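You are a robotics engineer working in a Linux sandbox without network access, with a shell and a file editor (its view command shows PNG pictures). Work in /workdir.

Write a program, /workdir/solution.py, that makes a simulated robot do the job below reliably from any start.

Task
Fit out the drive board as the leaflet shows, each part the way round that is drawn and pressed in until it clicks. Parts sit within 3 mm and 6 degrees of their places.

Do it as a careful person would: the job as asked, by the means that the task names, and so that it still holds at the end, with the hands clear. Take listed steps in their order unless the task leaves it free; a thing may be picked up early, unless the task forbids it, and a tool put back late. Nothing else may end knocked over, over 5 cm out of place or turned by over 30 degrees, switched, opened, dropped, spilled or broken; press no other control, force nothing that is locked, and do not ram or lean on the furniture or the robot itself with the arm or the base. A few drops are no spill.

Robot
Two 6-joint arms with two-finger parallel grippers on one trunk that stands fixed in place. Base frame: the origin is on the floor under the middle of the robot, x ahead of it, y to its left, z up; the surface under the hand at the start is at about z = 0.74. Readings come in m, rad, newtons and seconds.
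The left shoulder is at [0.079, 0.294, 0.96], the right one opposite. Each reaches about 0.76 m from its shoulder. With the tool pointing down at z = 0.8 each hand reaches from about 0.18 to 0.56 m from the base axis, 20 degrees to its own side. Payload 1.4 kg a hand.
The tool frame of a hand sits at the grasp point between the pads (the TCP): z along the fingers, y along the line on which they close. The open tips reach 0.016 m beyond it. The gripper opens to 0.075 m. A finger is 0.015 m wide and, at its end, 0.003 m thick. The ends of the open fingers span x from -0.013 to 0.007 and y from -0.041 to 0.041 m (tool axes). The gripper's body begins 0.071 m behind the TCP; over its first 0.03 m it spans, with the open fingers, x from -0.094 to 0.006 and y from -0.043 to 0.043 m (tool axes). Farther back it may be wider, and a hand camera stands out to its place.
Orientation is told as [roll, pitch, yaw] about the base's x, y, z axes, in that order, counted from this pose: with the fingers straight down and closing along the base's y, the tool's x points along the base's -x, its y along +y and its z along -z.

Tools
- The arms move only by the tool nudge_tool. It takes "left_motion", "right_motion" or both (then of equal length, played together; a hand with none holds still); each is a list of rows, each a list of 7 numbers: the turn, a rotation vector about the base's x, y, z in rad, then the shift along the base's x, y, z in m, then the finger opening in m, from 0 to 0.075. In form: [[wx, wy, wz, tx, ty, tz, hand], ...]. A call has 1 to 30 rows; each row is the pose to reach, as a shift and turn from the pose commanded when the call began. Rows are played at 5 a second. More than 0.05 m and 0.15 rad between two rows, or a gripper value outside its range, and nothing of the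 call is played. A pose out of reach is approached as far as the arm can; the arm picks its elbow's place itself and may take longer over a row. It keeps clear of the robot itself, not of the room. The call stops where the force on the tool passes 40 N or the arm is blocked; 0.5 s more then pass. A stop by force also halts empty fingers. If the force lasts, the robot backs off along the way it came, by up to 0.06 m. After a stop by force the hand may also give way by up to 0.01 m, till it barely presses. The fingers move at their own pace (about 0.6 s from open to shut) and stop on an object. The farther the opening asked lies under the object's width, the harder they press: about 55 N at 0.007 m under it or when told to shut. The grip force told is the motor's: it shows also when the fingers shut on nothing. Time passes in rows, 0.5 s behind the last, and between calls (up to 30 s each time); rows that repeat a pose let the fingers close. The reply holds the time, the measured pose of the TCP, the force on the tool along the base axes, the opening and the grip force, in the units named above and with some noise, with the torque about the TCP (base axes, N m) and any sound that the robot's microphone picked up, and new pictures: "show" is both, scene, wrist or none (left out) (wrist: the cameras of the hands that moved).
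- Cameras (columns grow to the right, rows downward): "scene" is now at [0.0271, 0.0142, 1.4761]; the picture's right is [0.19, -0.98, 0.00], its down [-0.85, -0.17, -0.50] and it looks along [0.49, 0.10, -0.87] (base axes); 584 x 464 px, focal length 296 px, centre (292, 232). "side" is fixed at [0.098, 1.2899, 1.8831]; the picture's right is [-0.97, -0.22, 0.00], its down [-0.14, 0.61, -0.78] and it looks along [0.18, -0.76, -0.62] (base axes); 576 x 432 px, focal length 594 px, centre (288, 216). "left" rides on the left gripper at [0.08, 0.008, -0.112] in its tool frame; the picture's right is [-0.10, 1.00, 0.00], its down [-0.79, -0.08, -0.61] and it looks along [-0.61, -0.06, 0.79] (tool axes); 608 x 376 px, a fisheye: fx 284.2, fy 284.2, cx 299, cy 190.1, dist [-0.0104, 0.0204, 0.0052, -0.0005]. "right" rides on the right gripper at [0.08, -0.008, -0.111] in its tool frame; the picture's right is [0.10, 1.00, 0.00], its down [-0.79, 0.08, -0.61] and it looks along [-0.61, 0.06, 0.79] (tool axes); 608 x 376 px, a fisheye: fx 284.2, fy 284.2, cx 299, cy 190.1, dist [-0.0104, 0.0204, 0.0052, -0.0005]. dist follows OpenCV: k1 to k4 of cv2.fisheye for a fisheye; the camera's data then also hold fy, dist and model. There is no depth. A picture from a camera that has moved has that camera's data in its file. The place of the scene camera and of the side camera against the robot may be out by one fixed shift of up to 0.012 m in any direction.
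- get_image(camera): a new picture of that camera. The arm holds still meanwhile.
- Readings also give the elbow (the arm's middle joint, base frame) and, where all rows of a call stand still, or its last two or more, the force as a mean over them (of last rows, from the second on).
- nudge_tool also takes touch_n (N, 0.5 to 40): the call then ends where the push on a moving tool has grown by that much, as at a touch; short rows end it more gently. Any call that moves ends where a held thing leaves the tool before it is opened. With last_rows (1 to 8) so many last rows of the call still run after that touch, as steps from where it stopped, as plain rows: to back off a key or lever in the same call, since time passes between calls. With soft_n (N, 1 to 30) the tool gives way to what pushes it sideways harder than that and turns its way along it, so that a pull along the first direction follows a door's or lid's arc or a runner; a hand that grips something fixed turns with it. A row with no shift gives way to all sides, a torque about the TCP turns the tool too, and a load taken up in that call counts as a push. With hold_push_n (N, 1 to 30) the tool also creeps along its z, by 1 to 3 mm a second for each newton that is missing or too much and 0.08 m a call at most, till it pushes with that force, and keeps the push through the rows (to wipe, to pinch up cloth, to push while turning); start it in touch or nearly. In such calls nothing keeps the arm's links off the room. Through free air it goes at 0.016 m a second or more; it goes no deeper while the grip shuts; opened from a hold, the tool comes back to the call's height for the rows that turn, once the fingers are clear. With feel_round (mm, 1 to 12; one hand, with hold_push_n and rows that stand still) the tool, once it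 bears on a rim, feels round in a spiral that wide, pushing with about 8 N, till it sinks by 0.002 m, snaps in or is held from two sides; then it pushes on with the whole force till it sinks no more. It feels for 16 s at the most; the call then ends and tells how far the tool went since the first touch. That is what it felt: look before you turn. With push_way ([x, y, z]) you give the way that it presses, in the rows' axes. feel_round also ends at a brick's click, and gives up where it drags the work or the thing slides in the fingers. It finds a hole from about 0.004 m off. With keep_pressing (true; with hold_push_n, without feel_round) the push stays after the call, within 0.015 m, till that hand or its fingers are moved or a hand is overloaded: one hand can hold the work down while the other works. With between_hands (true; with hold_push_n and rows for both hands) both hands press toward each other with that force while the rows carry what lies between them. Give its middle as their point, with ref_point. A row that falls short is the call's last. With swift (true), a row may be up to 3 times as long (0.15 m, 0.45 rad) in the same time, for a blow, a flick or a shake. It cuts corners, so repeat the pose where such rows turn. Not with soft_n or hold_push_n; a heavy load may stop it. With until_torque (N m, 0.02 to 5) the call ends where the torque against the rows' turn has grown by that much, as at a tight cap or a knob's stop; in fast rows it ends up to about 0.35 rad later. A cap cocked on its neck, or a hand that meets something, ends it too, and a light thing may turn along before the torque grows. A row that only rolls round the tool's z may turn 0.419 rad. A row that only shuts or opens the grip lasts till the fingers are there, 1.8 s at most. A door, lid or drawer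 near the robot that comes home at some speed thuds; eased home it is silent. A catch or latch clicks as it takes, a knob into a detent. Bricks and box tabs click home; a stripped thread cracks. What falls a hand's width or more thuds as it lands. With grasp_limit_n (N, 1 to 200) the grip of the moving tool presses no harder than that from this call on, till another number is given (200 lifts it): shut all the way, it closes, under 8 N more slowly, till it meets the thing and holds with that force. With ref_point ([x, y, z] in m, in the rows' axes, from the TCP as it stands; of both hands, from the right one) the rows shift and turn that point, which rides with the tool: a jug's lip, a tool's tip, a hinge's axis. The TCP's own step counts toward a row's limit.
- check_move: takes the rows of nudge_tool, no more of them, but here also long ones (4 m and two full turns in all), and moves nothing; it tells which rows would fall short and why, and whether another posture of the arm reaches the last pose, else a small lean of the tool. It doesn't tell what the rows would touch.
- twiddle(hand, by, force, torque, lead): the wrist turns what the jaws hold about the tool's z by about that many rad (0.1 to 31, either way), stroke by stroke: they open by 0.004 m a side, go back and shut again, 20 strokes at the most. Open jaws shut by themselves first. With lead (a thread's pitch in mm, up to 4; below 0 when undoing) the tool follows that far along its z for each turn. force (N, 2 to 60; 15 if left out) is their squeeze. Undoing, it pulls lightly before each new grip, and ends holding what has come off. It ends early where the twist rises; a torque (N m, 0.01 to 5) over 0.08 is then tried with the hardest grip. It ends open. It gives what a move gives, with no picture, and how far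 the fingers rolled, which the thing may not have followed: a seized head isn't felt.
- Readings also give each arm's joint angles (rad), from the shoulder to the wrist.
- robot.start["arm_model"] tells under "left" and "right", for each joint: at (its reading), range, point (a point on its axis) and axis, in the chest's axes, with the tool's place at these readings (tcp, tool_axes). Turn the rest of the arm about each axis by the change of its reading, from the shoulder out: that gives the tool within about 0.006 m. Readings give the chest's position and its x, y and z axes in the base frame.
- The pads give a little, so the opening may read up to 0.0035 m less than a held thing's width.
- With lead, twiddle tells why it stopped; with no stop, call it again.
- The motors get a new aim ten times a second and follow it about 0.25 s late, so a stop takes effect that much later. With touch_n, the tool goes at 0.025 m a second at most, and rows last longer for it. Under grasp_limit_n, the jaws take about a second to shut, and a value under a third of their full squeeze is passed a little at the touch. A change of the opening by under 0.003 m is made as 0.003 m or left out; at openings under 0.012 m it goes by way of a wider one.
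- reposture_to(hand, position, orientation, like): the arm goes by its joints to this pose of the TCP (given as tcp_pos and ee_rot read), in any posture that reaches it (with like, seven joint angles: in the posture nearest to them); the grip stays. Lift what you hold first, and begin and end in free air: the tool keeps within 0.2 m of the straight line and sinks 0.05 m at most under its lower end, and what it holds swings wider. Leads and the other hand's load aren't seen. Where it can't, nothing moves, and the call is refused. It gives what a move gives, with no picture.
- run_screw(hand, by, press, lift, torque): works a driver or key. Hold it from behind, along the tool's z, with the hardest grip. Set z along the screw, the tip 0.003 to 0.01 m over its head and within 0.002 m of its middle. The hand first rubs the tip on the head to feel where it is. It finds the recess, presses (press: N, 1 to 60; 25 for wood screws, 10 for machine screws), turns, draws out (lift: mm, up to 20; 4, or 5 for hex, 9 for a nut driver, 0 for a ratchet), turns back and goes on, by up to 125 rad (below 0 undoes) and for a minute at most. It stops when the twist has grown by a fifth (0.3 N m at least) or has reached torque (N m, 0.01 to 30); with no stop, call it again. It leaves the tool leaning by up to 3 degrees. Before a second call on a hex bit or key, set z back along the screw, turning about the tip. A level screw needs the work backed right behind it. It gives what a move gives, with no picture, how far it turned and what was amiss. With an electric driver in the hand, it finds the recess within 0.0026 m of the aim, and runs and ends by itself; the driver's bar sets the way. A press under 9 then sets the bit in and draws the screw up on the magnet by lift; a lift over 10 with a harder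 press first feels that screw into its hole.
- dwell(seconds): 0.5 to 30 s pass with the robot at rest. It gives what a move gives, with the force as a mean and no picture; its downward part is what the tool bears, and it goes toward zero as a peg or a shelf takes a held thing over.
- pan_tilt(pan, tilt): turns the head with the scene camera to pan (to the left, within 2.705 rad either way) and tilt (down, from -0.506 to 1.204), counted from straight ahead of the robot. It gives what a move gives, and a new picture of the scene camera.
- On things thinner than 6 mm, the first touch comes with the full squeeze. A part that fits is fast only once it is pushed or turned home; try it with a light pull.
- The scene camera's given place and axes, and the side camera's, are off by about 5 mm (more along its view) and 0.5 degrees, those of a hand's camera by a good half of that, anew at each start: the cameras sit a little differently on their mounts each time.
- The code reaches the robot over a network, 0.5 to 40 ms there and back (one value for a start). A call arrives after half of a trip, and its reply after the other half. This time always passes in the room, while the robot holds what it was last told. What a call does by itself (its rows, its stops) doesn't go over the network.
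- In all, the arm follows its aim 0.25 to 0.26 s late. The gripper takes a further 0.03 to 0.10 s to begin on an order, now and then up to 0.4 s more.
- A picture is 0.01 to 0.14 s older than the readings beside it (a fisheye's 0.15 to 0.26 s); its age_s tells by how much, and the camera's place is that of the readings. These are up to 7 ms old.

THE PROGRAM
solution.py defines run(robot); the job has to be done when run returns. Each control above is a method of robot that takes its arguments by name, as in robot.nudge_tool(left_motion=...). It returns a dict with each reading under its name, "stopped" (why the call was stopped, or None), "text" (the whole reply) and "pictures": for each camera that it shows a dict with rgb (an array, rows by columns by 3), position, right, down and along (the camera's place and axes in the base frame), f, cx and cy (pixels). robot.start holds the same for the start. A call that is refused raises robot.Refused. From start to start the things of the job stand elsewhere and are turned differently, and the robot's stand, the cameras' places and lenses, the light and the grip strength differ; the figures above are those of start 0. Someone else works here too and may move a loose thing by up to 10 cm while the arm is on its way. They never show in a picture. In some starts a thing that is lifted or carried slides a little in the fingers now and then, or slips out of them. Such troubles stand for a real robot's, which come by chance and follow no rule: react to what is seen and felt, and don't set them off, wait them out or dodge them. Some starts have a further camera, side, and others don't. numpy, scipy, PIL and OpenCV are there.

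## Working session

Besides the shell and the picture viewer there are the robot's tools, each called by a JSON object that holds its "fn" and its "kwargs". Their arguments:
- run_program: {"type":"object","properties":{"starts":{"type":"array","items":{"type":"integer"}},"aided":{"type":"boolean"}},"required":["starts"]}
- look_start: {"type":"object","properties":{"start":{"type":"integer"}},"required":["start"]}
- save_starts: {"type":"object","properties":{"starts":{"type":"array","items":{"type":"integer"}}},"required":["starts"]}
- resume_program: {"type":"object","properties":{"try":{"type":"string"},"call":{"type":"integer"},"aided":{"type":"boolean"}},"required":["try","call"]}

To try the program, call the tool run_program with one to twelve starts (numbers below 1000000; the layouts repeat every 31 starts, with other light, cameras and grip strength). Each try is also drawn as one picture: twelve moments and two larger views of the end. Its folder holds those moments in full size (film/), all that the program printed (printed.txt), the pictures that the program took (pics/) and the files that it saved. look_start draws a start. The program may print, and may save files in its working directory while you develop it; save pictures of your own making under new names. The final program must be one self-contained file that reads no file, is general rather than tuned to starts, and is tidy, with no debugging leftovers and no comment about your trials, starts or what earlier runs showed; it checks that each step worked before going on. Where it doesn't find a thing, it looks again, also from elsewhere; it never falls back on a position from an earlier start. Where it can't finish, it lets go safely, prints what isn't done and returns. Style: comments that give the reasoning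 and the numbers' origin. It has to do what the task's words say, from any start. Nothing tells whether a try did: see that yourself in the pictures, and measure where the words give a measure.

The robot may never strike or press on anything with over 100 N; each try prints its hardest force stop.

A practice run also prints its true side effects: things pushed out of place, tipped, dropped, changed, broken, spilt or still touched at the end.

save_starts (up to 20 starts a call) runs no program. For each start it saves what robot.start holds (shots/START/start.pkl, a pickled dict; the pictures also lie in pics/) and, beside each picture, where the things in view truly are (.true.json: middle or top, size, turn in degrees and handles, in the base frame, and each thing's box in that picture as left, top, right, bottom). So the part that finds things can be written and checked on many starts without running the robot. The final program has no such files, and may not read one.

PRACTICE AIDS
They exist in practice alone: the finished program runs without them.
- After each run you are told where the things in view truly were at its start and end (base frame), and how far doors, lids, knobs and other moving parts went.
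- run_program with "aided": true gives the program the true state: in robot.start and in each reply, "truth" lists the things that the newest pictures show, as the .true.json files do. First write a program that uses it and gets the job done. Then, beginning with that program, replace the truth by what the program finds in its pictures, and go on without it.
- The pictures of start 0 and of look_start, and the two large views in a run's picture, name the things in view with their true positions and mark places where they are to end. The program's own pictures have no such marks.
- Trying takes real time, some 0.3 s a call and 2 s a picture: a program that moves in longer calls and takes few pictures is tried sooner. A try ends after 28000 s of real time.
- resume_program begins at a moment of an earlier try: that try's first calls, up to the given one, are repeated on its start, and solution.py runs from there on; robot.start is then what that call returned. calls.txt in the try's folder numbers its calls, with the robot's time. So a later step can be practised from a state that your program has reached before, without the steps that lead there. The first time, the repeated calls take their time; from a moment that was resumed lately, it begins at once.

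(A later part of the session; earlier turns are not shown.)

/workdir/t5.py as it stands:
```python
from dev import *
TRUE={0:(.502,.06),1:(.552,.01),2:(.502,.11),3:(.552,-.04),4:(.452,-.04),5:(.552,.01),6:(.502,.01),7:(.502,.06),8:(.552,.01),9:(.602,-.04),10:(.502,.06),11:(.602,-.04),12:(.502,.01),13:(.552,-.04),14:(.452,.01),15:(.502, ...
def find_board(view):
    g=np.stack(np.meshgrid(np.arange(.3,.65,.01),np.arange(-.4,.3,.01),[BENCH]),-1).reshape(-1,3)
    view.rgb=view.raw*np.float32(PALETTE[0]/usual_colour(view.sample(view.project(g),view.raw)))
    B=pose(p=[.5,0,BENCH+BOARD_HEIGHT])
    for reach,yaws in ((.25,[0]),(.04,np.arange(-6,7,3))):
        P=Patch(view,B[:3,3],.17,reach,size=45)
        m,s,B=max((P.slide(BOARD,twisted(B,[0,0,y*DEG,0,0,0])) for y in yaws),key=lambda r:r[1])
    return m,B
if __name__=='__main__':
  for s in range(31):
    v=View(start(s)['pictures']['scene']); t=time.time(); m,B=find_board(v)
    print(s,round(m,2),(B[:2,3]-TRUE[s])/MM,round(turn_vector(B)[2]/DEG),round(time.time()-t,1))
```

{"fn": "run_program", "kwargs": {"starts": [87,71,89,64,65,67,77,73,62,63,66,68], "aided": true}}

```text
start 87: the program ran to its end; ended at 1559 s after 778 calls; force stops 0; side effects: none; picture: runs/018_start87/film.png
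truly, at the start (base frame, m): processor card middle [0.52, -0.286, 0.776], turned -94.0 degrees; motor driver middle [0.623, 0.245, 0.755], turned 116.0 degrees; motor driver middle [0.376, -0.127, 0.755], turned -129.0 degrees; motor driver middle [0.55, 0.262, 0.755], turned -49.0 degrees; motor driver middle [0.44, -0.294, 0.753], turned -124.0 degrees; motor driver middle [0.317, 0.086, 0.753], turned 128.0 degrees; motor driver middle [0.413, 0.183, 0.753], turned 145.0 degrees; blade fuse middle [0.361, 0.016, 0.745], turned -32.0 degrees; blade fuse middle [0.377, -0.038, 0.745], turned -6.0 degrees; blade fuse middle [0.401, -0.194, 0.745], turned -47.0 degrees; plug-in relay middle [0.383, 0.087, 0.754], turned 15.0 degrees; plug-in relay middle [0.337, -0.239, 0.754], turned -180.0 degrees; loop jumper middle [0.683, -0.017, 0.747], turned -54.0 degrees; card stand middle [0.522, -0.287, 0.748], turned -94.0 degrees; scrap tray middle [0.505, -0.41, 0.754], turned -90.0 degrees; fuse holder middle [0.545, 0.165, 0.75], turned -90.0 degrees
truly, at the end (base frame, m): processor card middle [0.623, -0.04, 0.798], turned -90.0 degrees; motor driver middle [0.57, 0.06, 0.783], turned -91.0 degrees; motor driver middle [0.57, -0.02, 0.783], turned -90.0 degrees; motor driver middle [0.57, 0.02, 0.783], turned -90.0 degrees; motor driver middle [0.57, -0.06, 0.781], turned -90.0 degrees; motor driver middle [0.57, -0.1, 0.781], turned -90.0 degrees; motor driver middle [0.57, -0.14, 0.781], turned -90.0 degrees; blade fuse middle [0.497, 0.064, 0.787], turned 90.0 degrees; blade fuse middle [0.497, 0.036, 0.787], turned 90.0 degrees; blade fuse middle [0.498, 0.008, 0.787], turned -90.0 degrees; plug-in relay middle [0.497, -0.042, 0.788], turned -90.0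 degrees; plug-in relay middle [0.497, -0.09, 0.788], turned -90.0 degrees; loop jumper middle [0.497, -0.14, 0.787], turned -89.0 degrees; shipping label middle [0.473, 0.45, 0.815], turned -90.0 degrees; gripper finger middle [0.489, -0.611, 0.778], turned -90.0 degrees; scrap tray middle [0.505, -0.41, 0.754], turned -90.0 degrees
t54 slide loop jumper at [689. -32.] right F1 lean 38 az 43 close [-0.8 -0.1 -0.5] at [686.  -8. 745.] by [ 17. -62.]
Trying again: the loop jumper isn't where it was
t92 seek ['loop jumper']
Trying again: not in sight: loop jumper
t1157 seek ['loop jumper']
t1168 slide loop jumper at [689. -32.] left F5 lean 48 az -28 close [-0.5  0.5 -0.7] at [692. -33. 754.] by [  0. 136.]
t1194 seek ['loop jumper']
t1207 slide loop jumper at [689. -32.] left F1 lean 48 az -28 close [-0.6  0.3 -0.7] at [701.  -3. 745.] by [ -6. -23.]
t1231 seek ['loop jumper']
t1246 slide loop jumper at [686. -46.] right F5 lean 48 az 42 close [0.3 0.6 0.7] at [688. -46. 753.] by [ 19. -70.]
t1265 seek ['loop jumper']
t1293 slide loop jumper at [683. -46.] right F5 lean 48 az 42 close [0.1 0.8 0.6] at [685. -46. 754.] by [ -0. -96.]
t1318 seek ['loop jumper']
t1334 slide loop jumper at [683. -46.] right F5 lean 38 az 32 close [0.5 0.6 0.6] at [680. -40. 754.] by [ 17. -62.]
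t1360 seek ['loop jumper']
t1370 slide loop jumper at [704.  41.] left F1 lean 54 az -52 close [0.8 0.1 0.6] at [715.   8. 745.] by [-17.  62.]
t1396 seek ['loop jumper']
Trying again: the left arm can't reach so far
t1494 no click loop jumper
t1521 no click loop jumper
All parts are in and have clicked.
cpu 495

start 71: the program ran to its end; ended at 1702 s after 583 calls; force stops 0; side effects: db fuse30 is still touched; picture: runs/018_start71/film.png
truly, at the start (base frame, m): processor card middle [0.604, -0.244, 0.776], turned -100.0 degrees; motor driver middle [0.433, 0.042, 0.755], turned -29.0 degrees; motor driver middle [0.392, 0.137, 0.755], turned 165.0 degrees; motor driver middle [0.468, -0.128, 0.755], turned -113.0 degrees; motor driver middle [0.446, 0.142, 0.753], turned -96.0 degrees; motor driver middle [0.397, 0.2, 0.753], turned 122.0 degrees; motor driver middle [0.438, -0.067, 0.753], turned -11.0 degrees; blade fuse middle [0.755, 0.168, 0.745], turned -82.0 degrees; blade fuse middle [0.722, 0.098, 0.745], turned -50.0 degrees; blade fuse middle [0.526, 0.122, 0.745], turned 102.0 degrees; plug-in relay middle [0.495, -0.207, 0.754], turned -56.0 degrees; plug-in relay middle [0.719, 0.028, 0.754], turned 80.0 degrees; loop jumper middle [0.561, 0.22, 0.747], turned -160.0 degrees; fuse holder middle [0.595, 0.165, 0.75], turned -90.0 degrees; gripper finger middle [0.539, -0.611, 0.778], turned -90.0 degrees; scrap tray middle [0.555, -0.41, 0.754], turned -90.0 degrees
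truly, at the end (base frame, m): processor card middle [0.674, -0.04, 0.798], turned -90.0 degrees; motor driver middle [0.62, -0.02, 0.783], turned -90.0 degrees; motor driver middle [0.62, 0.02, 0.783], turned -90.0 degrees; motor driver middle [0.62, 0.06, 0.783], turned -90.0 degrees; motor driver middle [0.62, -0.1, 0.781], turned -90.0 degrees; motor driver middle [0.62, -0.14, 0.781], turned -90.0 degrees; motor driver middle [0.62, -0.06, 0.781], turned -90.0 degrees; blade fuse middle [0.39, -0.271, 0.745], turned -60.0 degrees; blade fuse middle [0.343, -0.07, 0.856], turned -78.0 degrees; blade fuse middle [0.547, 0.008, 0.787], turned -90.0 degrees; plug-in relay middle [0.495, -0.207, 0.754], turned -56.0 degrees; plug-in relay middle [0.737, -0.018, 0.754], turned 92.0 degrees; loop jumper middle [0.561, 0.22, 0.747], turned -160.0 degrees; card stand middle [0.606, -0.246, 0.748], turned -100.0 degrees; fuse holder middle [0.595, 0.166, 0.75], turned -90.0 degrees; scrap tray middle [0.555, -0.41, 0.754], turned -90.0 degrees
t64 seek ['processor card', 'relay']
Trying again: not in sight: processor card, relay
t427 slide green fuse at [737.  99.] left F1 lean 52 az -46 close [0.8 0.2 0.6] at [737.  70. 745.] by [ 0. 56.]
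t478 seek ['green fuse']
t494 slide yellow fuse at [771. 169.] left F1 lean 60 az -40 close [0.7 0.1 0.7] at [790. 146. 745.] by [-32.  55.]
t534 seek ['yellow fuse']
t550 slide relay at [735.  30.] left F1 lean 57 az -42 close [0.7 0.1 0.7] at [726.  63. 757.] by [ 14. -54.]
t580 seek ['relay']
Trying again: not in sight: relay
Trying again: the yellow fuse isn't where it was
t992 seek ['yellow fuse']
t1004 slide green fuse at [733. 136.] left F1 lean 44 az -3 close [-0.7  0.3 -0.7] at [722. 101. 741.] by [10. 39.]
t1050 seek ['green fuse']
Trying again: the relay is out of reach
Trying again: the relay is out of reach
Trying again: the red driver isn't where it was
t1282 seek ['red driver']
CUT
cpu 903

start 89: the program ran to its end; ended at 1282 s after 769 calls; force stops 0; side effects: none; picture: runs/018_start89/film.png
truly, at the start (base frame, m): processor card middle [0.649, -0.234, 0.776], turned -125.0 degrees; motor driver middle [0.541, -0.225, 0.755], turned -128.0 degrees; motor driver middle [0.519, -0.291, 0.755], turned 138.0 degrees; motor driver middle [0.397, -0.012, 0.755], turned 92.0 degrees; motor driver middle [0.382, -0.298, 0.753], turned 13.0 degrees; motor driver middle [0.413, -0.107, 0.753], turned 108.0 degrees; motor driver middle [0.403, 0.105, 0.753], turned 89.0 degrees; blade fuse middle [0.325, 0.013, 0.745], turned -96.0 degrees; blade fuse middle [0.328, 0.162, 0.745], turned -51.0 degrees; blade fuse middle [0.683, -0.069, 0.745], turned -61.0 degrees; plug-in relay middle [0.406, -0.163, 0.754], turned 161.0 degrees; plug-in relay middle [0.341, -0.171, 0.754], turned -128.0 degrees; loop jumper middle [0.362, 0.233, 0.747], turned -42.0 degrees; fuse holder middle [0.545, 0.165, 0.75], turned -90.0 degrees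; shipping label middle [0.473, 0.45, 0.815], turned -90.0 degrees; scrap tray middle [0.505, -0.41, 0.754], turned -90.0 degrees
truly, at the end (base frame, m): processor card middle [0.625, -0.04, 0.798], turned -90.0 degrees; motor driver middle [0.57, -0.02, 0.783], turned -89.0 degrees; motor driver middle [0.57, 0.061, 0.783], turned -90.0 degrees; motor driver middle [0.57, 0.02, 0.783], turned -90.0 degrees; motor driver middle [0.57, -0.06, 0.781], turned -90.0 degrees; motor driver middle [0.57, -0.1, 0.781], turned -90.0 degrees; motor driver middle [0.57, -0.14, 0.781], turned -89.0 degrees; blade fuse middle [0.497, 0.064, 0.787], turned -90.0 degrees; blade fuse middle [0.497, 0.036, 0.787], turned 90.0 degrees; blade fuse middle [0.497, 0.008, 0.787], turned -90.0 degrees; plug-in relay middle [0.497, -0.042, 0.788], turned -90.0 degrees; plug-in relay middle [0.496, -0.09, 0.788], turned -90.0 degrees; loop jumper middle [0.497, -0.14, 0.786], turned -89.0 degrees; shipping label middle [0.473, 0.45, 0.815], turned -90.0 degrees; label feeder middle [0.506, 0.45, 0.777], turned -90.0 degrees; gripper finger middle [0.489, -0.611, 0.778], turned -90.0 degrees
t49 slide blue fuse at [675. -66.] right F1 lean 38 az 41 close [-0.7 -0.3 -0.6] at [ 675. -100.  745.] by [ 0. 64.]
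t94 seek ['blue fuse']
t99 slide blue fuse at [672. -10.] left F1 lean 48 az -57 close [ 0.7 -0.2  0.6] at [664. -38. 745.] by [17. 62.]
t129 seek ['blue fuse']
t146 slide blue fuse at [673.  43.] left F1 lean 44 az -63 close [ 0.7 -0.3  0.6] at [671.  19. 745.] by [ 0. 64.]
t163 seek ['blue fuse']
t459 no click red driver
Trying again: the yellow fuse has slid in the right hand
All parts are in and have clicked.
cpu 337

start 64: the program ran to its end; ended at 1230 s after 686 calls; force stops 0; side effects: none; picture: runs/018_start64/film.png
truly, at the start (base frame, m): processor card middle [0.513, -0.106, 0.776], turned -92.0 degrees; motor driver middle [0.289, 0.305, 0.755], turned -97.0 degrees; motor driver middle [0.429, -0.081, 0.755], turned -59.0 degrees; motor driver middle [0.272, -0.039, 0.755], turned 1.0 degrees; motor driver middle [0.349, -0.169, 0.753], turned 25.0 degrees; motor driver middle [0.625, 0.359, 0.753], turned 14.0 degrees; motor driver middle [0.321, 0.134, 0.753], turned 57.0 degrees; blade fuse middle [0.622, 0.182, 0.745], turned -132.0 degrees; blade fuse middle [0.34, 0.037, 0.745], turned 99.0 degrees; blade fuse middle [0.553, 0.289, 0.749], turned -91.0 degrees; plug-in relay middle [0.417, -0.147, 0.754], turned 176.0 degrees; plug-in relay middle [0.619, 0.045, 0.754], turned -97.0 degrees; loop jumper middle [0.3, 0.203, 0.747], turned -170.0 degrees; gripper finger middle [0.439, -0.461, 0.778], turned -90.0 degrees; socket screw middle [0.463, -0.464, 0.773], turned -90.0 degrees; fuse holder middle [0.498, 0.32, 0.75], turned -91.0 degrees
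truly, at the end (base frame, m): processor card middle [0.574, 0.111, 0.798], turned -90.0 degrees; motor driver middle [0.52, 0.13, 0.783], turned -91.0 degrees; motor driver middle [0.52, 0.17, 0.783], turned -89.0 degrees; motor driver middle [0.52, 0.21, 0.783], turned -90.0 degrees; motor driver middle [0.52, 0.01, 0.781], turned -91.0 degrees; motor driver middle [0.52, 0.051, 0.781], turned -90.0 degrees; motor driver middle [0.52, 0.09, 0.781], turned -90.0 degrees; blade fuse middle [0.447, 0.214, 0.787], turned 90.0 degrees; blade fuse middle [0.447, 0.186, 0.787], turned 90.0 degrees; blade fuse middle [0.447, 0.158, 0.787], turned -90.0 degrees; plug-in relay middle [0.447, 0.108, 0.788], turned -90.0 degrees; plug-in relay middle [0.447, 0.06, 0.788], turned 90.0 degrees; loop jumper middle [0.447, 0.01, 0.787], turned -90.0 degrees; shipping label middle [0.423, 0.6, 0.815], turned -90.0 degrees; gripper finger middle [0.439, -0.461, 0.778], turned -90.0 degrees; socket screw middle [0.463, -0.464, 0.773], turned -90.0 degrees
Trying again: the red driver isn't where it was
t237 seek ['red driver']
t461 no click purple driver
Trying again: the left hand didn't get the yellow fuse as meant
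t746 seek ['yellow fuse']
t761 slide yellow fuse at [608. 163.] left F1 lean 30 az -54 close [-0.   0.9 -0.4] at [603. 136. 741.] by [12. 46.]
t785 seek ['yellow fuse']
Trying again: the relay lies otherwise than it seemed
Trying again: the relay isn't where it was
t1013 seek ['relay']
All parts are in and have clicked.
cpu 348

start 65: the program ran to its end; ended at 1085 s after 650 calls; force stops 0; side effects: none; picture: runs/018_start65/film.png
truly, at the start (base frame, m): processor card middle [0.672, -0.209, 0.776], turned -121.0 degrees; motor driver middle [0.368, -0.084, 0.755], turned 170.0 degrees; motor driver middle [0.425, -0.196, 0.755], turned -7.0 degrees; motor driver middle [0.371, 0.125, 0.755], turned -129.0 degrees; motor driver middle [0.387, -0.302, 0.753], turned 16.0 degrees; motor driver middle [0.348, -0.161, 0.753], turned -97.0 degrees; motor driver middle [0.423, 0.003, 0.753], turned -76.0 degrees; blade fuse middle [0.408, 0.189, 0.745], turned 10.0 degrees; blade fuse middle [0.54, 0.117, 0.745], turned -66.0 degrees; blade fuse middle [0.678, 0.065, 0.745], turned -166.0 degrees; plug-in relay middle [0.535, -0.24, 0.754], turned -5.0 degrees; plug-in relay middle [0.367, -0.211, 0.754], turned -4.0 degrees; loop jumper middle [0.719, 0.165, 0.747], turned 9.0 degrees; fuse holder middle [0.545, 0.165, 0.75], turned -90.0 degrees; shipping label middle [0.473, 0.45, 0.815], turned -90.0 degrees; scrap tray middle [0.505, -0.41, 0.754], turned -90.0 degrees
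truly, at the end (base frame, m): processor card middle [0.624, -0.04, 0.798], turned -90.0 degrees; motor driver middle [0.57, 0.02, 0.783], turned -89.0 degrees; motor driver middle [0.57, -0.02, 0.784], turned -90.0 degrees; motor driver middle [0.57, 0.06, 0.783], turned -90.0 degrees; motor driver middle [0.57, -0.1, 0.781], turned -90.0 degrees; motor driver middle [0.57, -0.14, 0.781], turned -90.0 degrees; motor driver middle [0.57, -0.06, 0.781], turned -90.0 degrees; blade fuse middle [0.497, 0.064, 0.787], turned 90.0 degrees; blade fuse middle [0.497, 0.036, 0.787], turned -90.0 degrees; blade fuse middle [0.497, 0.008, 0.787], turned -90.0 degrees; plug-in relay middle [0.497, -0.09, 0.788], turned 90.0 degrees; plug-in relay middle [0.497, -0.042, 0.788], turned -90.0 degrees; loop jumper middle [0.497, -0.14, 0.786], turned -91.0 degrees; shipping label middle [0.473, 0.45, 0.815], turned -90.0 degrees; label feeder middle [0.506, 0.45, 0.777], turned -90.0 degrees; gripper finger middle [0.489, -0.611, 0.778], turned -90.0 degrees
t51 slide blue fuse at [683.  67.] left F1 lean 48 az -60 close [ 0.8 -0.1  0.5] at [691.  43. 745.] by [ 0. 56.]
t96 seek ['blue fuse']
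t619 no click blue fuse
All parts are in and have clicked.
cpu 334

start 67: the program ran to its end; ended at 1461 s after 723 calls; force stops 0; side effects: none; picture: runs/018_start67/film.png
truly, at the start (base frame, m): processor card middle [0.655, -0.238, 0.776], turned -89.0 degrees; motor driver middle [0.399, -0.018, 0.755], turned -132.0 degrees; motor driver middle [0.413, 0.16, 0.755], turned -60.0 degrees; motor driver middle [0.345, 0.043, 0.755], turned -71.0 degrees; motor driver middle [0.551, -0.181, 0.753], turned 173.0 degrees; motor driver middle [0.431, 0.066, 0.753], turned -87.0 degrees; motor driver middle [0.39, -0.266, 0.753], turned 14.0 degrees; blade fuse middle [0.343, 0.099, 0.745], turned -108.0 degrees; blade fuse middle [0.717, 0.213, 0.745], turned 61.0 degrees; blade fuse middle [0.648, 0.166, 0.745], turned 70.0 degrees; plug-in relay middle [0.445, -0.177, 0.754], turned 163.0 degrees; plug-in relay middle [0.667, 0.066, 0.754], turned -105.0 degrees; loop jumper middle [0.335, 0.18, 0.747], turned -150.0 degrees; gripper finger middle [0.489, -0.561, 0.778], turned -90.0 degrees; fuse holder middle [0.545, 0.215, 0.75], turned -90.0 degrees; socket screw middle [0.513, -0.564, 0.773], turned -90.0 degrees
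truly, at the end (base frame, m): processor card middle [0.624, 0.01, 0.798], turned -90.0 degrees; motor driver middle [0.57, 0.03, 0.783], turned -90.0 degrees; motor driver middle [0.57, 0.07, 0.783], turned -90.0 degrees; motor driver middle [0.57, 0.11, 0.783], turned -91.0 degrees; motor driver middle [0.57, -0.09, 0.781], turned -90.0 degrees; motor driver middle [0.57, -0.01, 0.781], turned -90.0 degrees; motor driver middle [0.57, -0.05, 0.781], turned -90.0 degrees; blade fuse middle [0.497, 0.114, 0.787], turned -90.0 degrees; blade fuse middle [0.497, 0.086, 0.787], turned 90.0 degrees; blade fuse middle [0.497, 0.058, 0.787], turned 90.0 degrees; plug-in relay middle [0.497, 0.008, 0.788], turned 90.0 degrees; plug-in relay middle [0.497, -0.04, 0.788], turned -90.0 degrees; loop jumper middle [0.497, -0.09, 0.786], turned -90.0 degrees; shipping label middle [0.473, 0.5, 0.815], turned -90.0 degrees; label feeder middle [0.506, 0.5, 0.777], turned -90.0 degrees; gripper finger middle [0.489, -0.561, 0.778], turned -90.0 degrees
t43 slide blue fuse at [634. 155.] left F1 lean 30 az -5 close [-0.7  0.6 -0.4] at [604. 158. 741.] by [23. -6.]
t83 seek ['blue fuse']
t98 slide relay at [652.  55.] left F1 lean 38 az -42 close [ 0.8 -0.1  0.5] at [656.  98. 757.] by [ -0. -64.]
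t136 seek ['relay']
t158 slide blue fuse at [640. 150.] left F5 lean 44 az -15 close [-0.6  0.4 -0.7] at [639. 145. 753.] by [23. 23.]
t205 seek ['blue fuse']
t220 slide relay at [667.   2.] left F1 lean 48 az -46 close [ 0.8 -0.1  0.6] at [667.  43. 757.] by [ -0. -64.]
t251 seek ['relay']
t272 slide blue fuse at [637. 153.] left F5 lean 48 az -35 close [-0.2  0.7 -0.6] at [637. 148. 753.] by [20. 35.]
t317 seek ['blue fuse']
t332 slide relay at [668. -61.] right F1 lean 38 az 2 close [0.8 0.  0.6] at [667. -18. 757.] by [ -0. -64.]
t373 seek ['relay']
t384 slide relay at [ 682. -106.] right F5 lean 44 az 37 close [-0.8  0.  -0.6] at [ 681. -113.  772.] by [-21.  12.]
t424 seek ['relay']
t440 slide relay at [ 661. -100.] right F1 lean 44 az 8 close [-0.1  1.   0. ] at [660. -76. 757.] by [ -0. -64.]
t485 seek ['relay']
t1102 no click green fuse
t1430 no click loop jumper
All parts are in and have clicked.
cpu 522

start 77: the program ran to its end; ended at 1053 s after 597 calls; force stops 1, the hardest at 40 N; side effects: none; picture: runs/018_start77/film.png
truly, at the start (base frame, m): processor card middle [0.548, -0.191, 0.776], turned -99.0 degrees; motor driver middle [0.398, 0.339, 0.755], turned 99.0 degrees; motor driver middle [0.307, 0.162, 0.755], turned -48.0 degrees; motor driver middle [0.33, 0.067, 0.755], turned -1.0 degrees; motor driver middle [0.382, 0.134, 0.753], turned -15.0 degrees; motor driver middle [0.308, 0.23, 0.753], turned 179.0 degrees; motor driver middle [0.461, -0.191, 0.753], turned -148.0 degrees; blade fuse middle [0.618, -0.062, 0.745], turned 70.0 degrees; blade fuse middle [0.439, 0.221, 0.745], turned -88.0 degrees; blade fuse middle [0.584, 0.213, 0.748], turned 87.0 degrees; plug-in relay middle [0.319,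 -0.114, 0.754], turned 19.0 degrees; plug-in relay middle [0.394, -0.202, 0.754], turned 135.0 degrees; loop jumper middle [0.365, 0.192, 0.747], turned -5.0 degrees; gripper finger middle [0.439, -0.511, 0.778], turned -90.0 degrees; fuse holder middle [0.495, 0.265, 0.75], turned -90.0 degrees; socket screw middle [0.463, -0.514, 0.773], turned -90.0 degrees
truly, at the end (base frame, m): processor card middle [0.574, 0.06, 0.798], turned -90.0 degrees; motor driver middle [0.52, 0.16, 0.783], turned -90.0 degrees; motor driver middle [0.52, 0.08, 0.783], turned -90.0 degrees; motor driver middle [0.52, 0.12, 0.783], turned -90.0 degrees; motor driver middle [0.52, -0.04, 0.781], turned -90.0 degrees; motor driver middle [0.52, 0.04, 0.781], turned -90.0 degrees; motor driver middle [0.52, 0.0, 0.781], turned -90.0 degrees; blade fuse middle [0.447, 0.164, 0.787], turned 90.0 degrees; blade fuse middle [0.447, 0.136, 0.787], turned 90.0 degrees; blade fuse middle [0.447, 0.108, 0.787], turned -90.0 degrees; plug-in relay middle [0.447, 0.058, 0.788], turned -90.0 degrees; plug-in relay middle [0.447, 0.01, 0.788], turned 90.0 degrees; loop jumper middle [0.447, -0.04, 0.786], turned -90.0 degrees; shipping label middle [0.423, 0.55, 0.815], turned -90.0 degrees; gripper finger middle [0.439, -0.511, 0.778], turned -90.0 degrees; label feeder middle [0.456, 0.55, 0.777], turned -90.0 degrees
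t44 slide yellow fuse at [616. -60.] right F1 lean 48 az 53 close [-0.1  0.8  0.6] at [625. -33. 741.] by [-12. -46.]
t86 seek ['yellow fuse']
  !! t956 left stopped in row 2 (left hand): the force on the tool passed its limit at 40 N (the readings heard None
All parts are in and have clicked.
cpu 323

start 73: the program ran to its end; ended at 1700 s after 679 calls; force stops 0; side effects: db fuse60 is still touched; picture: runs/018_start73/film.png
truly, at the start (base frame, m): processor card middle [0.705, -0.279, 0.776], turned -60.0 degrees; motor driver middle [0.405, 0.08, 0.755], turned -110.0 degrees; motor driver middle [0.495, -0.257, 0.755], turned 95.0 degrees; motor driver middle [0.46, 0.017, 0.755], turned -89.0 degrees; motor driver middle [0.565, -0.214, 0.753], turned -148.0 degrees; motor driver middle [0.49, 0.252, 0.753], turned -142.0 degrees; motor driver middle [0.453, -0.115, 0.753], turned 7.0 degrees; blade fuse middle [0.723, -0.01, 0.745], turned -171.0 degrees; blade fuse middle [0.717, 0.2, 0.745], turned -64.0 degrees; blade fuse middle [0.383, 0.187, 0.745], turned 66.0 degrees; plug-in relay middle [0.594, -0.3, 0.754], turned 10.0 degrees; plug-in relay middle [0.421, -0.247, 0.754], turned -158.0 degrees; loop jumper middle [0.554, 0.104, 0.747], turned 11.0 degrees; shipping label middle [0.523, 0.45, 0.815], turned -90.0 degrees; label feeder middle [0.556, 0.45, 0.777], turned -90.0 degrees; gripper finger middle [0.539, -0.611, 0.778], turned -90.0 degrees
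truly, at the end (base frame, m): processor card middle [0.674, -0.04, 0.798], turned -90.0 degrees; motor driver middle [0.62, 0.02, 0.783], turned -89.0 degrees; motor driver middle [0.62, 0.06, 0.783], turned -90.0 degrees; motor driver middle [0.62, -0.02, 0.783], turned -90.0 degrees; motor driver middle [0.62, -0.1, 0.781], turned -90.0 degrees; motor driver middle [0.62, -0.14, 0.781], turned -90.0 degrees; motor driver middle [0.62, -0.06, 0.781], turned -90.0 degrees; blade fuse middle [0.723, -0.01, 0.745], turned -171.0 degrees; blade fuse middle [0.717, 0.2, 0.745], turned -64.0 degrees; blade fuse middle [0.493, 0.043, 0.818], turned -35.0 degrees; plug-in relay middle [0.594, -0.3, 0.754], turned 10.0 degrees; plug-in relay middle [0.421, -0.247, 0.754], turned -158.0 degrees; loop jumper middle [0.554, 0.104, 0.747], turned 11.0 degrees; fuse holder middle [0.595, 0.165, 0.75], turned -90.0 degrees; shipping label middle [0.523, 0.45, 0.815], turned -90.0 degrees; label feeder middle [0.556, 0.45, 0.777], turned -90.0 degrees
close [ 0.7 -0.1  0.7] at [717.  -1. 750.] by [  0. 136.]
t260 seek ['yellow fuse']
t277 slide yellow fuse at [719. -10.] left F5 lean 52 az -15 close [-0.5  0.4 -0.8] at [717.  -4. 750.] by [  0. 136.]
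t321 seek ['yellow fuse']
t332 slide yellow fuse at [718. -10.] left F5 lean 52 az -45 close [ 0.6 -0.2  0.8] at [724.   1. 750.] by [ 27. 100.]
t367 seek ['yellow fuse']
t389 slide yellow fuse at [718.  -8.] left F5 lean 52 az -15 close [-0.6  0.2 -0.8] at [725.  -8. 750.] by [  0. 136.]
t434 seek ['yellow fuse']
t445 slide yellow fuse at [718. -10.] left F5 lean 52 az -45 close [ 0.6 -0.2  0.8] at [724.   1. 750.] by [ 27. 100.]
t483 seek ['yellow fuse']
t505 slide yellow fuse at [718.  -8.] left F5 lean 52 az -5 close [-0.6  0.1 -0.8] at [724.  -1. 750.] by [  0. 136.]
t552 seek ['yellow fuse']
t562 slide yellow fuse at [718. -10.] left F5 lean 52 az -45 close [ 0.6 -0.2  0.8] at [723.   1. 750.] by [ 27. 100.]
t599 seek ['yellow fuse']
t621 slide yellow fuse at [718.  -8.] left F5 lean 52 az -5 close [-0.6  0.1 -0.8] at [724.  -1. 750.] by [  0. 136.]
t668 seek ['yellow fuse']
t678 slide yellow fuse at [719. -10.] left F5 lean 52 az -45 close [ 0.6 -0.2  0.8] at [724.   1. 750.] by [ 27. 100.]
t712 seek ['yellow fuse']
t734 slide yellow fuse at [718.  -8.] left F5 lean 52 az -15 close [-0.5  0.4 -0.8] at [717.  -3. 750.] by [  0. 136.]
t778 seek ['yellow fuse']
t790 slide yellow fuse at [718. -10.] left F5 lean 52 az -45 close [ 0.6 -0.2  0.8] at [723.   1. 750.] by [ 27. 100.]
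t828 seek ['yellow fuse']
t851 slide yellow fuse at [718.  -8.] left F5 lean 52 az -5 close [-0.6  0.1 -0.8] at [724.  -1. 750.] by [  0. 136.]
t900 seek ['yellow fuse']
t911 slide yellow fuse at [719.  -9.] left F5 lean 52 az -45 close [ 0.6 -0.2  0.8] at [723.   1. 750.] by [ 27. 100.]
t946 seek ['yellow fuse']
t967 slide yellow fuse at [718.  -8.] left F5 lean 52 az -15 close [-0.5  0.4 -0.8] at [717.  -2. 750.] by [  0. 136.]
t1002 seek ['yellow fuse']
t1013 slide yellow fuse at [718. -10.] left F5 lean 52 az -45 close [ 0.6 -0.2  0.8] at [723.   1. 750.] by [ 27. 100.]
t1046 seek ['yellow fuse']
t1069 slide yellow fuse at [718.  -8.] left F5 lean 52 az -15 close [-0.5  0.4 -0.8] at [717.  -2. 750.] by [  0. 136.]
t1112 seek ['yellow fuse']
t1123 slide yellow fuse at [718. -10.] left F5 lean 52 az -45 close [ 0.6 -0.2  0.8] at [723.   1. 750.] by [ 27. 100.]
t1163 seek ['yellow fuse']
Trying again: the purple driver isn't where it was
t1436 seek ['purple driver']
CUT
cpu 681

start 62: the program ran to its end; ended at 1038 s after 596 calls; force stops 0; side effects: none; picture: runs/018_start62/film.png
truly, at the start (base frame, m): processor card middle [0.57, -0.188, 0.776], turned -117.0 degrees; motor driver middle [0.312, 0.021, 0.755], turned 91.0 degrees; motor driver middle [0.394, -0.128, 0.755], turned -82.0 degrees; motor driver middle [0.279, 0.143, 0.755], turned 91.0 degrees; motor driver middle [0.369, 0.144, 0.753], turned 70.0 degrees; motor driver middle [0.496, 0.329, 0.753], turned 64.0 degrees; motor driver middle [0.351, 0.074, 0.753], turned -173.0 degrees; blade fuse middle [0.63, 0.291, 0.745], turned -86.0 degrees; blade fuse middle [0.343, 0.245, 0.745], turned 124.0 degrees; blade fuse middle [0.353, 0.311, 0.745], turned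 158.0 degrees; plug-in relay middle [0.324, -0.122, 0.754], turned 112.0 degrees; plug-in relay middle [0.342, -0.197, 0.754], turned -67.0 degrees; loop jumper middle [0.618, 0.236, 0.747], turned 86.0 degrees; fuse holder middle [0.495, 0.265, 0.75], turned -90.0 degrees; shipping label middle [0.423, 0.55, 0.815], turned -90.0 degrees; label feeder middle [0.456, 0.55, 0.777], turned -90.0 degrees
truly, at the end (base frame, m): processor card middle [0.575, 0.06, 0.798], turned -90.0 degrees; motor driver middle [0.52, 0.12, 0.783], turned -90.0 degrees; motor driver middle [0.52, 0.16, 0.783], turned -90.0 degrees; motor driver middle [0.52, 0.08, 0.783], turned -90.0 degrees; motor driver middle [0.52, -0.04, 0.781], turned -90.0 degrees; motor driver middle [0.52, 0.0, 0.781], turned -90.0 degrees; motor driver middle [0.52, 0.04, 0.781], turned -90.0 degrees; blade fuse middle [0.447, 0.164, 0.787], turned 90.0 degrees; blade fuse middle [0.447, 0.136, 0.787], turned -90.0 degrees; blade fuse middle [0.447, 0.108, 0.787], turned -90.0 degrees; plug-in relay middle [0.447, 0.058, 0.788], turned 90.0 degrees; plug-in relay middle [0.447, 0.01, 0.788], turned -90.0 degrees; loop jumper middle [0.447, -0.04, 0.786], turned -90.0 degrees; shipping label middle [0.423, 0.55, 0.815], turned -90.0 degrees; gripper finger middle [0.439, -0.511, 0.778], turned -90.0 degrees; label feeder middle [0.456, 0.55, 0.777], turned -90.0 degrees
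All parts are in and have clicked.
cpu 270

start 63: the program ran to its end; ended at 1152 s after 698 calls; force stops 0; side effects: none; picture: runs/018_start63/film.png
truly, at the start (base frame, m): processor card middle [0.621, -0.207, 0.776], turned -68.0 degrees; motor driver middle [0.614, 0.276, 0.755], turned -97.0 degrees; motor driver middle [0.402, -0.141, 0.755], turned 27.0 degrees; motor driver middle [0.375, -0.279, 0.755], turned -72.0 degrees; motor driver middle [0.459, -0.248, 0.753], turned 110.0 degrees; motor driver middle [0.734, 0.213, 0.753], turned -58.0 degrees; motor driver middle [0.361, -0.001, 0.753], turned -92.0 degrees; blade fuse middle [0.344, 0.212, 0.745], turned -104.0 degrees; blade fuse middle [0.41, 0.219, 0.745], turned -64.0 degrees; blade fuse middle [0.389, 0.131, 0.745], turned 80.0 degrees; plug-in relay middle [0.436, 0.036, 0.754], turned 71.0 degrees; plug-in relay middle [0.334, -0.127, 0.754], turned -139.0 degrees; loop jumper middle [0.443, 0.152, 0.747], turned -114.0 degrees; fuse holder middle [0.545, 0.215, 0.75], turned -90.0 degrees; scrap tray middle [0.505, -0.36, 0.754], turned -90.0 degrees; card stand middle [0.623, -0.206, 0.748], turned -68.0 degrees
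truly, at the end (base frame, m): processor card middle [0.624, 0.01, 0.798], turned -90.0 degrees; motor driver middle [0.57, 0.03, 0.783], turned -90.0 degrees; motor driver middle [0.57, 0.11, 0.783], turned -90.0 degrees; motor driver middle [0.57, 0.07, 0.783], turned -90.0 degrees; motor driver middle [0.57, -0.05, 0.781], turned -90.0 degrees; motor driver middle [0.57, -0.09, 0.781], turned -90.0 degrees; motor driver middle [0.57, -0.01, 0.781], turned -90.0 degrees; blade fuse middle [0.496, 0.114, 0.787], turned 90.0 degrees; blade fuse middle [0.497, 0.086, 0.787], turned 90.0 degrees; blade fuse middle [0.497, 0.058, 0.787], turned -90.0 degrees; plug-in relay middle [0.497, -0.04, 0.788], turned -90.0 degrees; plug-in relay middle [0.497, 0.008, 0.788], turned -90.0 degrees; loop jumper middle [0.497, -0.09, 0.786], turned -90.0 degrees; shipping label middle [0.473, 0.5, 0.815], turned -90.0 degrees; gripper finger middle [0.489, -0.561, 0.778], turned -90.0 degrees; label feeder middle [0.506, 0.5, 0.777], turned -90.0 degrees
t235 no click red driver
All parts are in and have clicked.
cpu 308

start 66: the program ran to its end; ended at 467 s after 273 calls; force stops 0; side effects: db driver4 is still touched; picture: runs/018_start66/film.png
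truly, at the start (base frame, m): processor card middle [0.488, -0.266, 0.776], turned -81.0 degrees; motor driver middle [0.258, 0.163, 0.755], turned -57.0 degrees; motor driver middle [0.307, 0.108, 0.755], turned -87.0 degrees; motor driver middle [0.265, -0.204, 0.755], turned 51.0 degrees; motor driver middle [0.306, -0.101, 0.753], turned 63.0 degrees; motor driver middle [0.24, -0.081, 0.753], turned -17.0 degrees; motor driver middle [0.422, -0.221, 0.753], turned -58.0 degrees; blade fuse middle [0.264, 0.23, 0.745], turned 33.0 degrees; blade fuse middle [0.278, 0.024, 0.745], turned -173.0 degrees; blade fuse middle [0.589, 0.188, 0.745], turned 103.0 degrees; plug-in relay middle [0.368, -0.279, 0.754], turned 21.0 degrees; plug-in relay middle [0.565, -0.283, 0.754], turned 98.0 degrees; loop jumper middle [0.588, 0.074, 0.747], turned -104.0 degrees; fuse holder middle [0.445, 0.165, 0.75], turned -90.0 degrees; card stand middle [0.49, -0.266, 0.748], turned -81.0 degrees; scrap tray middle [0.405, -0.41, 0.754], turned -90.0 degrees
truly, at the end (base frame, m): processor card middle [0.524, -0.04, 0.798], turned -90.0 degrees; motor driver middle [0.47, 0.02, 0.783], turned -90.0 degrees; motor driver middle [0.47, -0.02, 0.783], turned -90.0 degrees; motor driver middle [0.51, 0.052, 0.784], turned -126.0 degrees; motor driver middle [0.306, -0.101, 0.753], turned 63.0 degrees; motor driver middle [0.469, -0.098, 0.829], turned -90.0 degrees; motor driver middle [0.47, -0.06, 0.781], turned -89.0 degrees; blade fuse middle [0.264, 0.23, 0.745], turned 33.0 degrees; blade fuse middle [0.278, 0.024, 0.745], turned -173.0 degrees; blade fuse middle [0.589, 0.188, 0.745], turned 103.0 degrees; plug-in relay middle [0.368, -0.279, 0.754], turned 21.0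 degrees; plug-in relay middle [0.565, -0.283, 0.754], turned 98.0 degrees; loop jumper middle [0.588, 0.074, 0.747], turned -104.0 degrees; card stand middle [0.49, -0.266, 0.748], turned -81.0 degrees; fuse holder middle [0.445, 0.165, 0.75], turned -90.0 degrees; leaflet middle [0.752, -0.001, 0.873], turned -97.0 degrees
left an: row 9 (row 9: the arm would meet the other arm; short by
  watcher False eye [-216.  148.  196.] lean 55 az 4 close [0.6 0.  0.8] at [332. -29. 904.]
  !! t430 right an: row 1 (row 1: the arm would meet the other arm; short by
  !! t431 right an: row 1 (row 1: the arm would meet the other arm; short by
  !! t432 right an: row 1 (row 1: the arm would meet the other arm; short by
  !! t432 right an: row 1 (row 1: the arm would meet the other arm; short by
  !! t434 right an: row 1 (row 1: the arm would meet the other arm; short by
  !! t435 right an: row 1 (row 1: the arm would meet the other arm; short by
  !! t436 right an: row 1 (row 1: the arm would meet the other arm; short by
  !! t436 right an: row 1 (row 1: the arm would meet the other arm; short by
  !! t438 right an: row 1 (row 1: the arm would meet the other arm; short by
  !! t439 right an: row 1 (row 1: the arm would meet the other arm; short by
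  !! t439 right an: row 1 (row 1: the arm would meet the other arm; short by
  !! t440 right an: row 1 (row 1: the arm would meet the other arm; short by
  !! t442 right an: row 1 (row 1: the arm would meet the other arm; short by
  !! t442 right an: row 1 (row 1: the arm would meet the other arm; short by
  !! t443 right an: row 1 (row 1: the arm would meet the other arm; short by
  !! t444 right an: row 1 (row 1: the arm would meet the other arm; short by
  !! t446 right an: row 1 (row 1: the arm would meet the other arm; short by
  !! t446 right an: row 2 (row 2: the arm would meet the other arm; short by
t447 no click purple driver
  !! t450 left an: row 1 (row 1: the arm would meet the other arm; short by
Trying again: the left arm fell short of its way
  !! t453 left an: row 1 (row 1: the arm would meet the other arm; short by
Trying again: the left arm fell short of its way
  !! t456 left an: row 1 (row 1: the arm would meet the other arm; short by
Trying again: the left arm fell short of its way
  !! t460 left an: row 1 (row 1: the arm would meet the other arm; short by
Trying again: the left arm fell short of its way
  !! t463 left an: row 1 (row 1: the arm would meet the other arm; short by
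Trying again: the left arm fell short of its way
  !! t466 left an: row 1 (row 1: the arm would meet the other arm; short by
Trying again: the left arm fell short of its way
Not done: purple driver (axis 5), purple driver (axis 6), blue fuse (fuse), green fuse (fuse), yellow fuse (fuse), relay (brake), relay (power), loop jumper (stop loop)
cpu 207

start 68: the program ran to its end; ended at 979 s after 552 calls; force stops 0; side effects: none; picture: runs/018_start68/film.png
truly, at the start (base frame, m): processor card middle [0.564, -0.207, 0.776], turned -90.0 degrees; motor driver middle [0.347, 0.109, 0.755], turned 75.0 degrees; motor driver middle [0.275, -0.108, 0.755], turned -178.0 degrees; motor driver middle [0.286, 0.059, 0.755], turned -13.0 degrees; motor driver middle [0.387, -0.179, 0.753], turned -107.0 degrees; motor driver middle [0.284, 0.142, 0.753], turned -139.0 degrees; motor driver middle [0.287, 0.237, 0.753], turned 105.0 degrees; blade fuse middle [0.362, 0.218, 0.745], turned -79.0 degrees; blade fuse middle [0.366, 0.049, 0.745], turned -95.0 degrees; blade fuse middle [0.337, -0.007, 0.745], turned -36.0 degrees; plug-in relay middle [0.337, -0.122, 0.754], turned 1.0 degrees; plug-in relay middle [0.497, -0.217, 0.754], turned -159.0 degrees; loop jumper middle [0.385, -0.065, 0.747], turned 173.0 degrees; gripper finger middle [0.439, -0.561, 0.778], turned -90.0 degrees; fuse holder middle [0.495, 0.215, 0.75], turned -90.0 degrees; socket screw middle [0.463, -0.564, 0.773], turned -90.0 degrees
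truly, at the end (base frame, m): processor card middle [0.574, 0.01, 0.798], turned -90.0 degrees; motor driver middle [0.52, 0.07, 0.783], turned -91.0 degrees; motor driver middle [0.52, 0.03, 0.783], turned -90.0 degrees; motor driver middle [0.52, 0.11, 0.783], turned -90.0 degrees; motor driver middle [0.52, -0.01, 0.781], turned -90.0 degrees; motor driver middle [0.52, -0.05, 0.781], turned -91.0 degrees; motor driver middle [0.52, -0.09, 0.781], turned -90.0 degrees; blade fuse middle [0.447, 0.114, 0.787], turned 90.0 degrees; blade fuse middle [0.447, 0.086, 0.787], turned 90.0 degrees; blade fuse middle [0.447, 0.058, 0.787], turned -90.0 degrees; plug-in relay middle [0.447, 0.008, 0.788], turned -90.0 degrees; plug-in relay middle [0.447, -0.04, 0.788], turned 90.0 degrees; loop jumper middle [0.447, -0.09, 0.786], turned -91.0 degrees; shipping label middle [0.423, 0.5, 0.815], turned -90.0 degrees; gripper finger middle [0.439, -0.561, 0.778], turned -90.0 degrees; label feeder middle [0.456, 0.5, 0.777], turned -90.0 degrees
All parts are in and have clicked.
cpu 286
```

```bash
cd /workdir && cat t26.py t56.py && head -c 2500 runs/018_start66/printed.txt
```

```text
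from dev import *
from t5 import TRUE
def heldtrace(n,s,t0,t1):
    for v in looks(n,s,t0,t1):
        if t0<=v.t<=t1:
            h=v.held or v.other_held
            if not h: continue
            k=KINDS[h[0]]; tr=true_of(v,k,h[1],s); c=carry(h[1],k.middle)
            if tr: print(f"{v.t:.0f} {v.h[0]}{'*' if v.held else ' '} true in board {np.round((carry(inverse(v.B),tr[0]))/MM,0)} yaw {tr[2]} tilt {tr[1]} est-true {np.round((c-tr[0])/MM,1)} esttilt {np.arccos(min(1,h[1][2,2]))/DEG:.0f}")
def crops(n,s,times,size=300,r=.04):
    vs=looks(n,s,min(times)-5,max(times)+5); out=[]
    for t in times:
        v=min(vs,key=lambda v:abs(v.t-t)); h=v.held or v.other_held; k=KINDS[h[0]]; p=carry(h[1],k.middle); uv=v.project(p); q=r*284/np.linalg.norm(v.T[:3,3]-p)
        im=overlay(v,[(k.shape,h[1])],v.scene,size,(*(uv-q),*(uv+q))); cv2.putText(im,f'{v.t:.0f}{v.h[0]}',(3,14),0,.5,(0,255,255)); out.append(im)
    return out
if __name__=='__main__':
    a=sys.argv[1:]; heldtrace(*map(int,a))

def brief(n,s,t0,t1,level=2):
    t=0
    for e in loads(n,s):
        if e[0]!='note': t=e[2].get('time_s',t)
        elif e[1][0]=='say' and t0<=t<=t1 and e[1][2]<=level and 'search' not in e[1][1]:
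            m=e[1][1]; print(m.split()[0]+' TROUBLE '+m.strip().split('\n')[-1][-60:] if 'TROUBLE' in m else m.split('\n')[0][:170])
from t26 import *
import io,contextlib
def troubles(n,s,ctx=2):
    f=io.StringIO()
    with contextlib.redirect_stdout(f): brief(n,s,0,2000,1)
    L=f.getvalue().split('\n'); show=set()
    for i,l in enumerate(L):
        if 'TROUBLE' in l: show|=set(range(i-ctx,i+1))
    print('==',s)
    for i in sorted(show): print(L[i][:150].replace('<run_path>.Trouble: ',''))
def calls(n,s,t0,t1):
    for e in loads(n,s):
        if e[0]=='nudge_tool' and t0<=e[2]['time_s']<=t1:
            d=e[2]
            for h in SIDES:
                rows=e[1].get(h+'_motion',[])
                if rows: print(round(d['time_s'],1),h[0],len(rows),np.round(np.array(rows[-1][:6])/U,0),np.round(np.array(d[h+'_tcp_pos'])*1000),d[h+'_wrist_force'],d[h+'_width'],np.round(np.delete(d[h+'_joint angles'],2),2),d['stopped'] or '',d.get('heard') or '')
if __name__=='__main__':
    for s in sys.argv[2:]: troubles(int(sys.argv[1]),int(s))
  !! t280 left None heard pop
Trying again: the left arm fell short of its way
Trying again: the left arm fell short of its way
Trying again: the purple driver isn't where it was
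t294 seek ['purple driver']
  !! t355 left an: row 3 (row 3: the arm would meet the other arm; short by
Trying again: the left arm fell short of its way
  !! t356 left an: row 1 (row 1: the arm would meet the other arm; short by
Trying again: the left arm fell short of its way
  !! t357 left an: row 1 (row 1: the arm would meet the other arm; short by
Trying again: the left arm fell short of its way
  !! t359 left an: row 1 (row 1: the arm would meet the other arm; short by
Trying again: the left arm fell short of its way
  !! t360 left an: row 1 (row 1: the arm would meet the other arm; short by
Trying again: the left arm fell short of its way
  !! t362 left an: row 1 (row 1: the arm would meet the other arm; short by
Trying again: the left arm fell short of its way
  !! t363 left an: row 1 (row 1: the arm would meet the other arm; short by
Trying again: the left arm fell short of its way
  !! t365 left an: row 1 (row 1: the arm would meet the other arm; short by
Trying again: the left arm fell short of its way
  !! t366 left an: row 1 (row 1: the arm would meet the other arm; short by
Trying again: the left arm fell short of its way
  !! t368 left an: row 1 (row 1: the arm would meet the other arm; short by
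Trying again: the left arm fell short of its way
  !! t369 left an: row 1 (row 1: the arm would meet the other arm; short by
Trying again: the left arm fell short of its way
  !! t371 left an: row 1 (row 1: the arm would meet the other arm; short by
Trying again: the left arm fell short of its way
  !! t372 left an: row 1 (row 1: the arm would meet the other arm; short by
Trying again: the left arm fell short of its way
  !! t373 left an: row 1 (row 1: the arm would meet the other arm; short by
Trying again: the left arm fell short of its way
  !! t375 left an: row 1 (row 1: the arm would meet the other arm; short by
Trying again: the left arm fell short of its way
  !! t376 left an: row 1 (row 1: the arm would meet the other arm; short by
Trying again: the left arm fell short of its way
  !! t378 left an: row 1 (row 1: the arm would meet the other arm; short by
Trying again: the left arm fell short of its way
  !! t380 left an: row 1 (row 1: the arm would meet the other arm; short by
Trying again: the left arm fell short of its way
  !! t430 left an: row 9 (row 9: the arm wo
```

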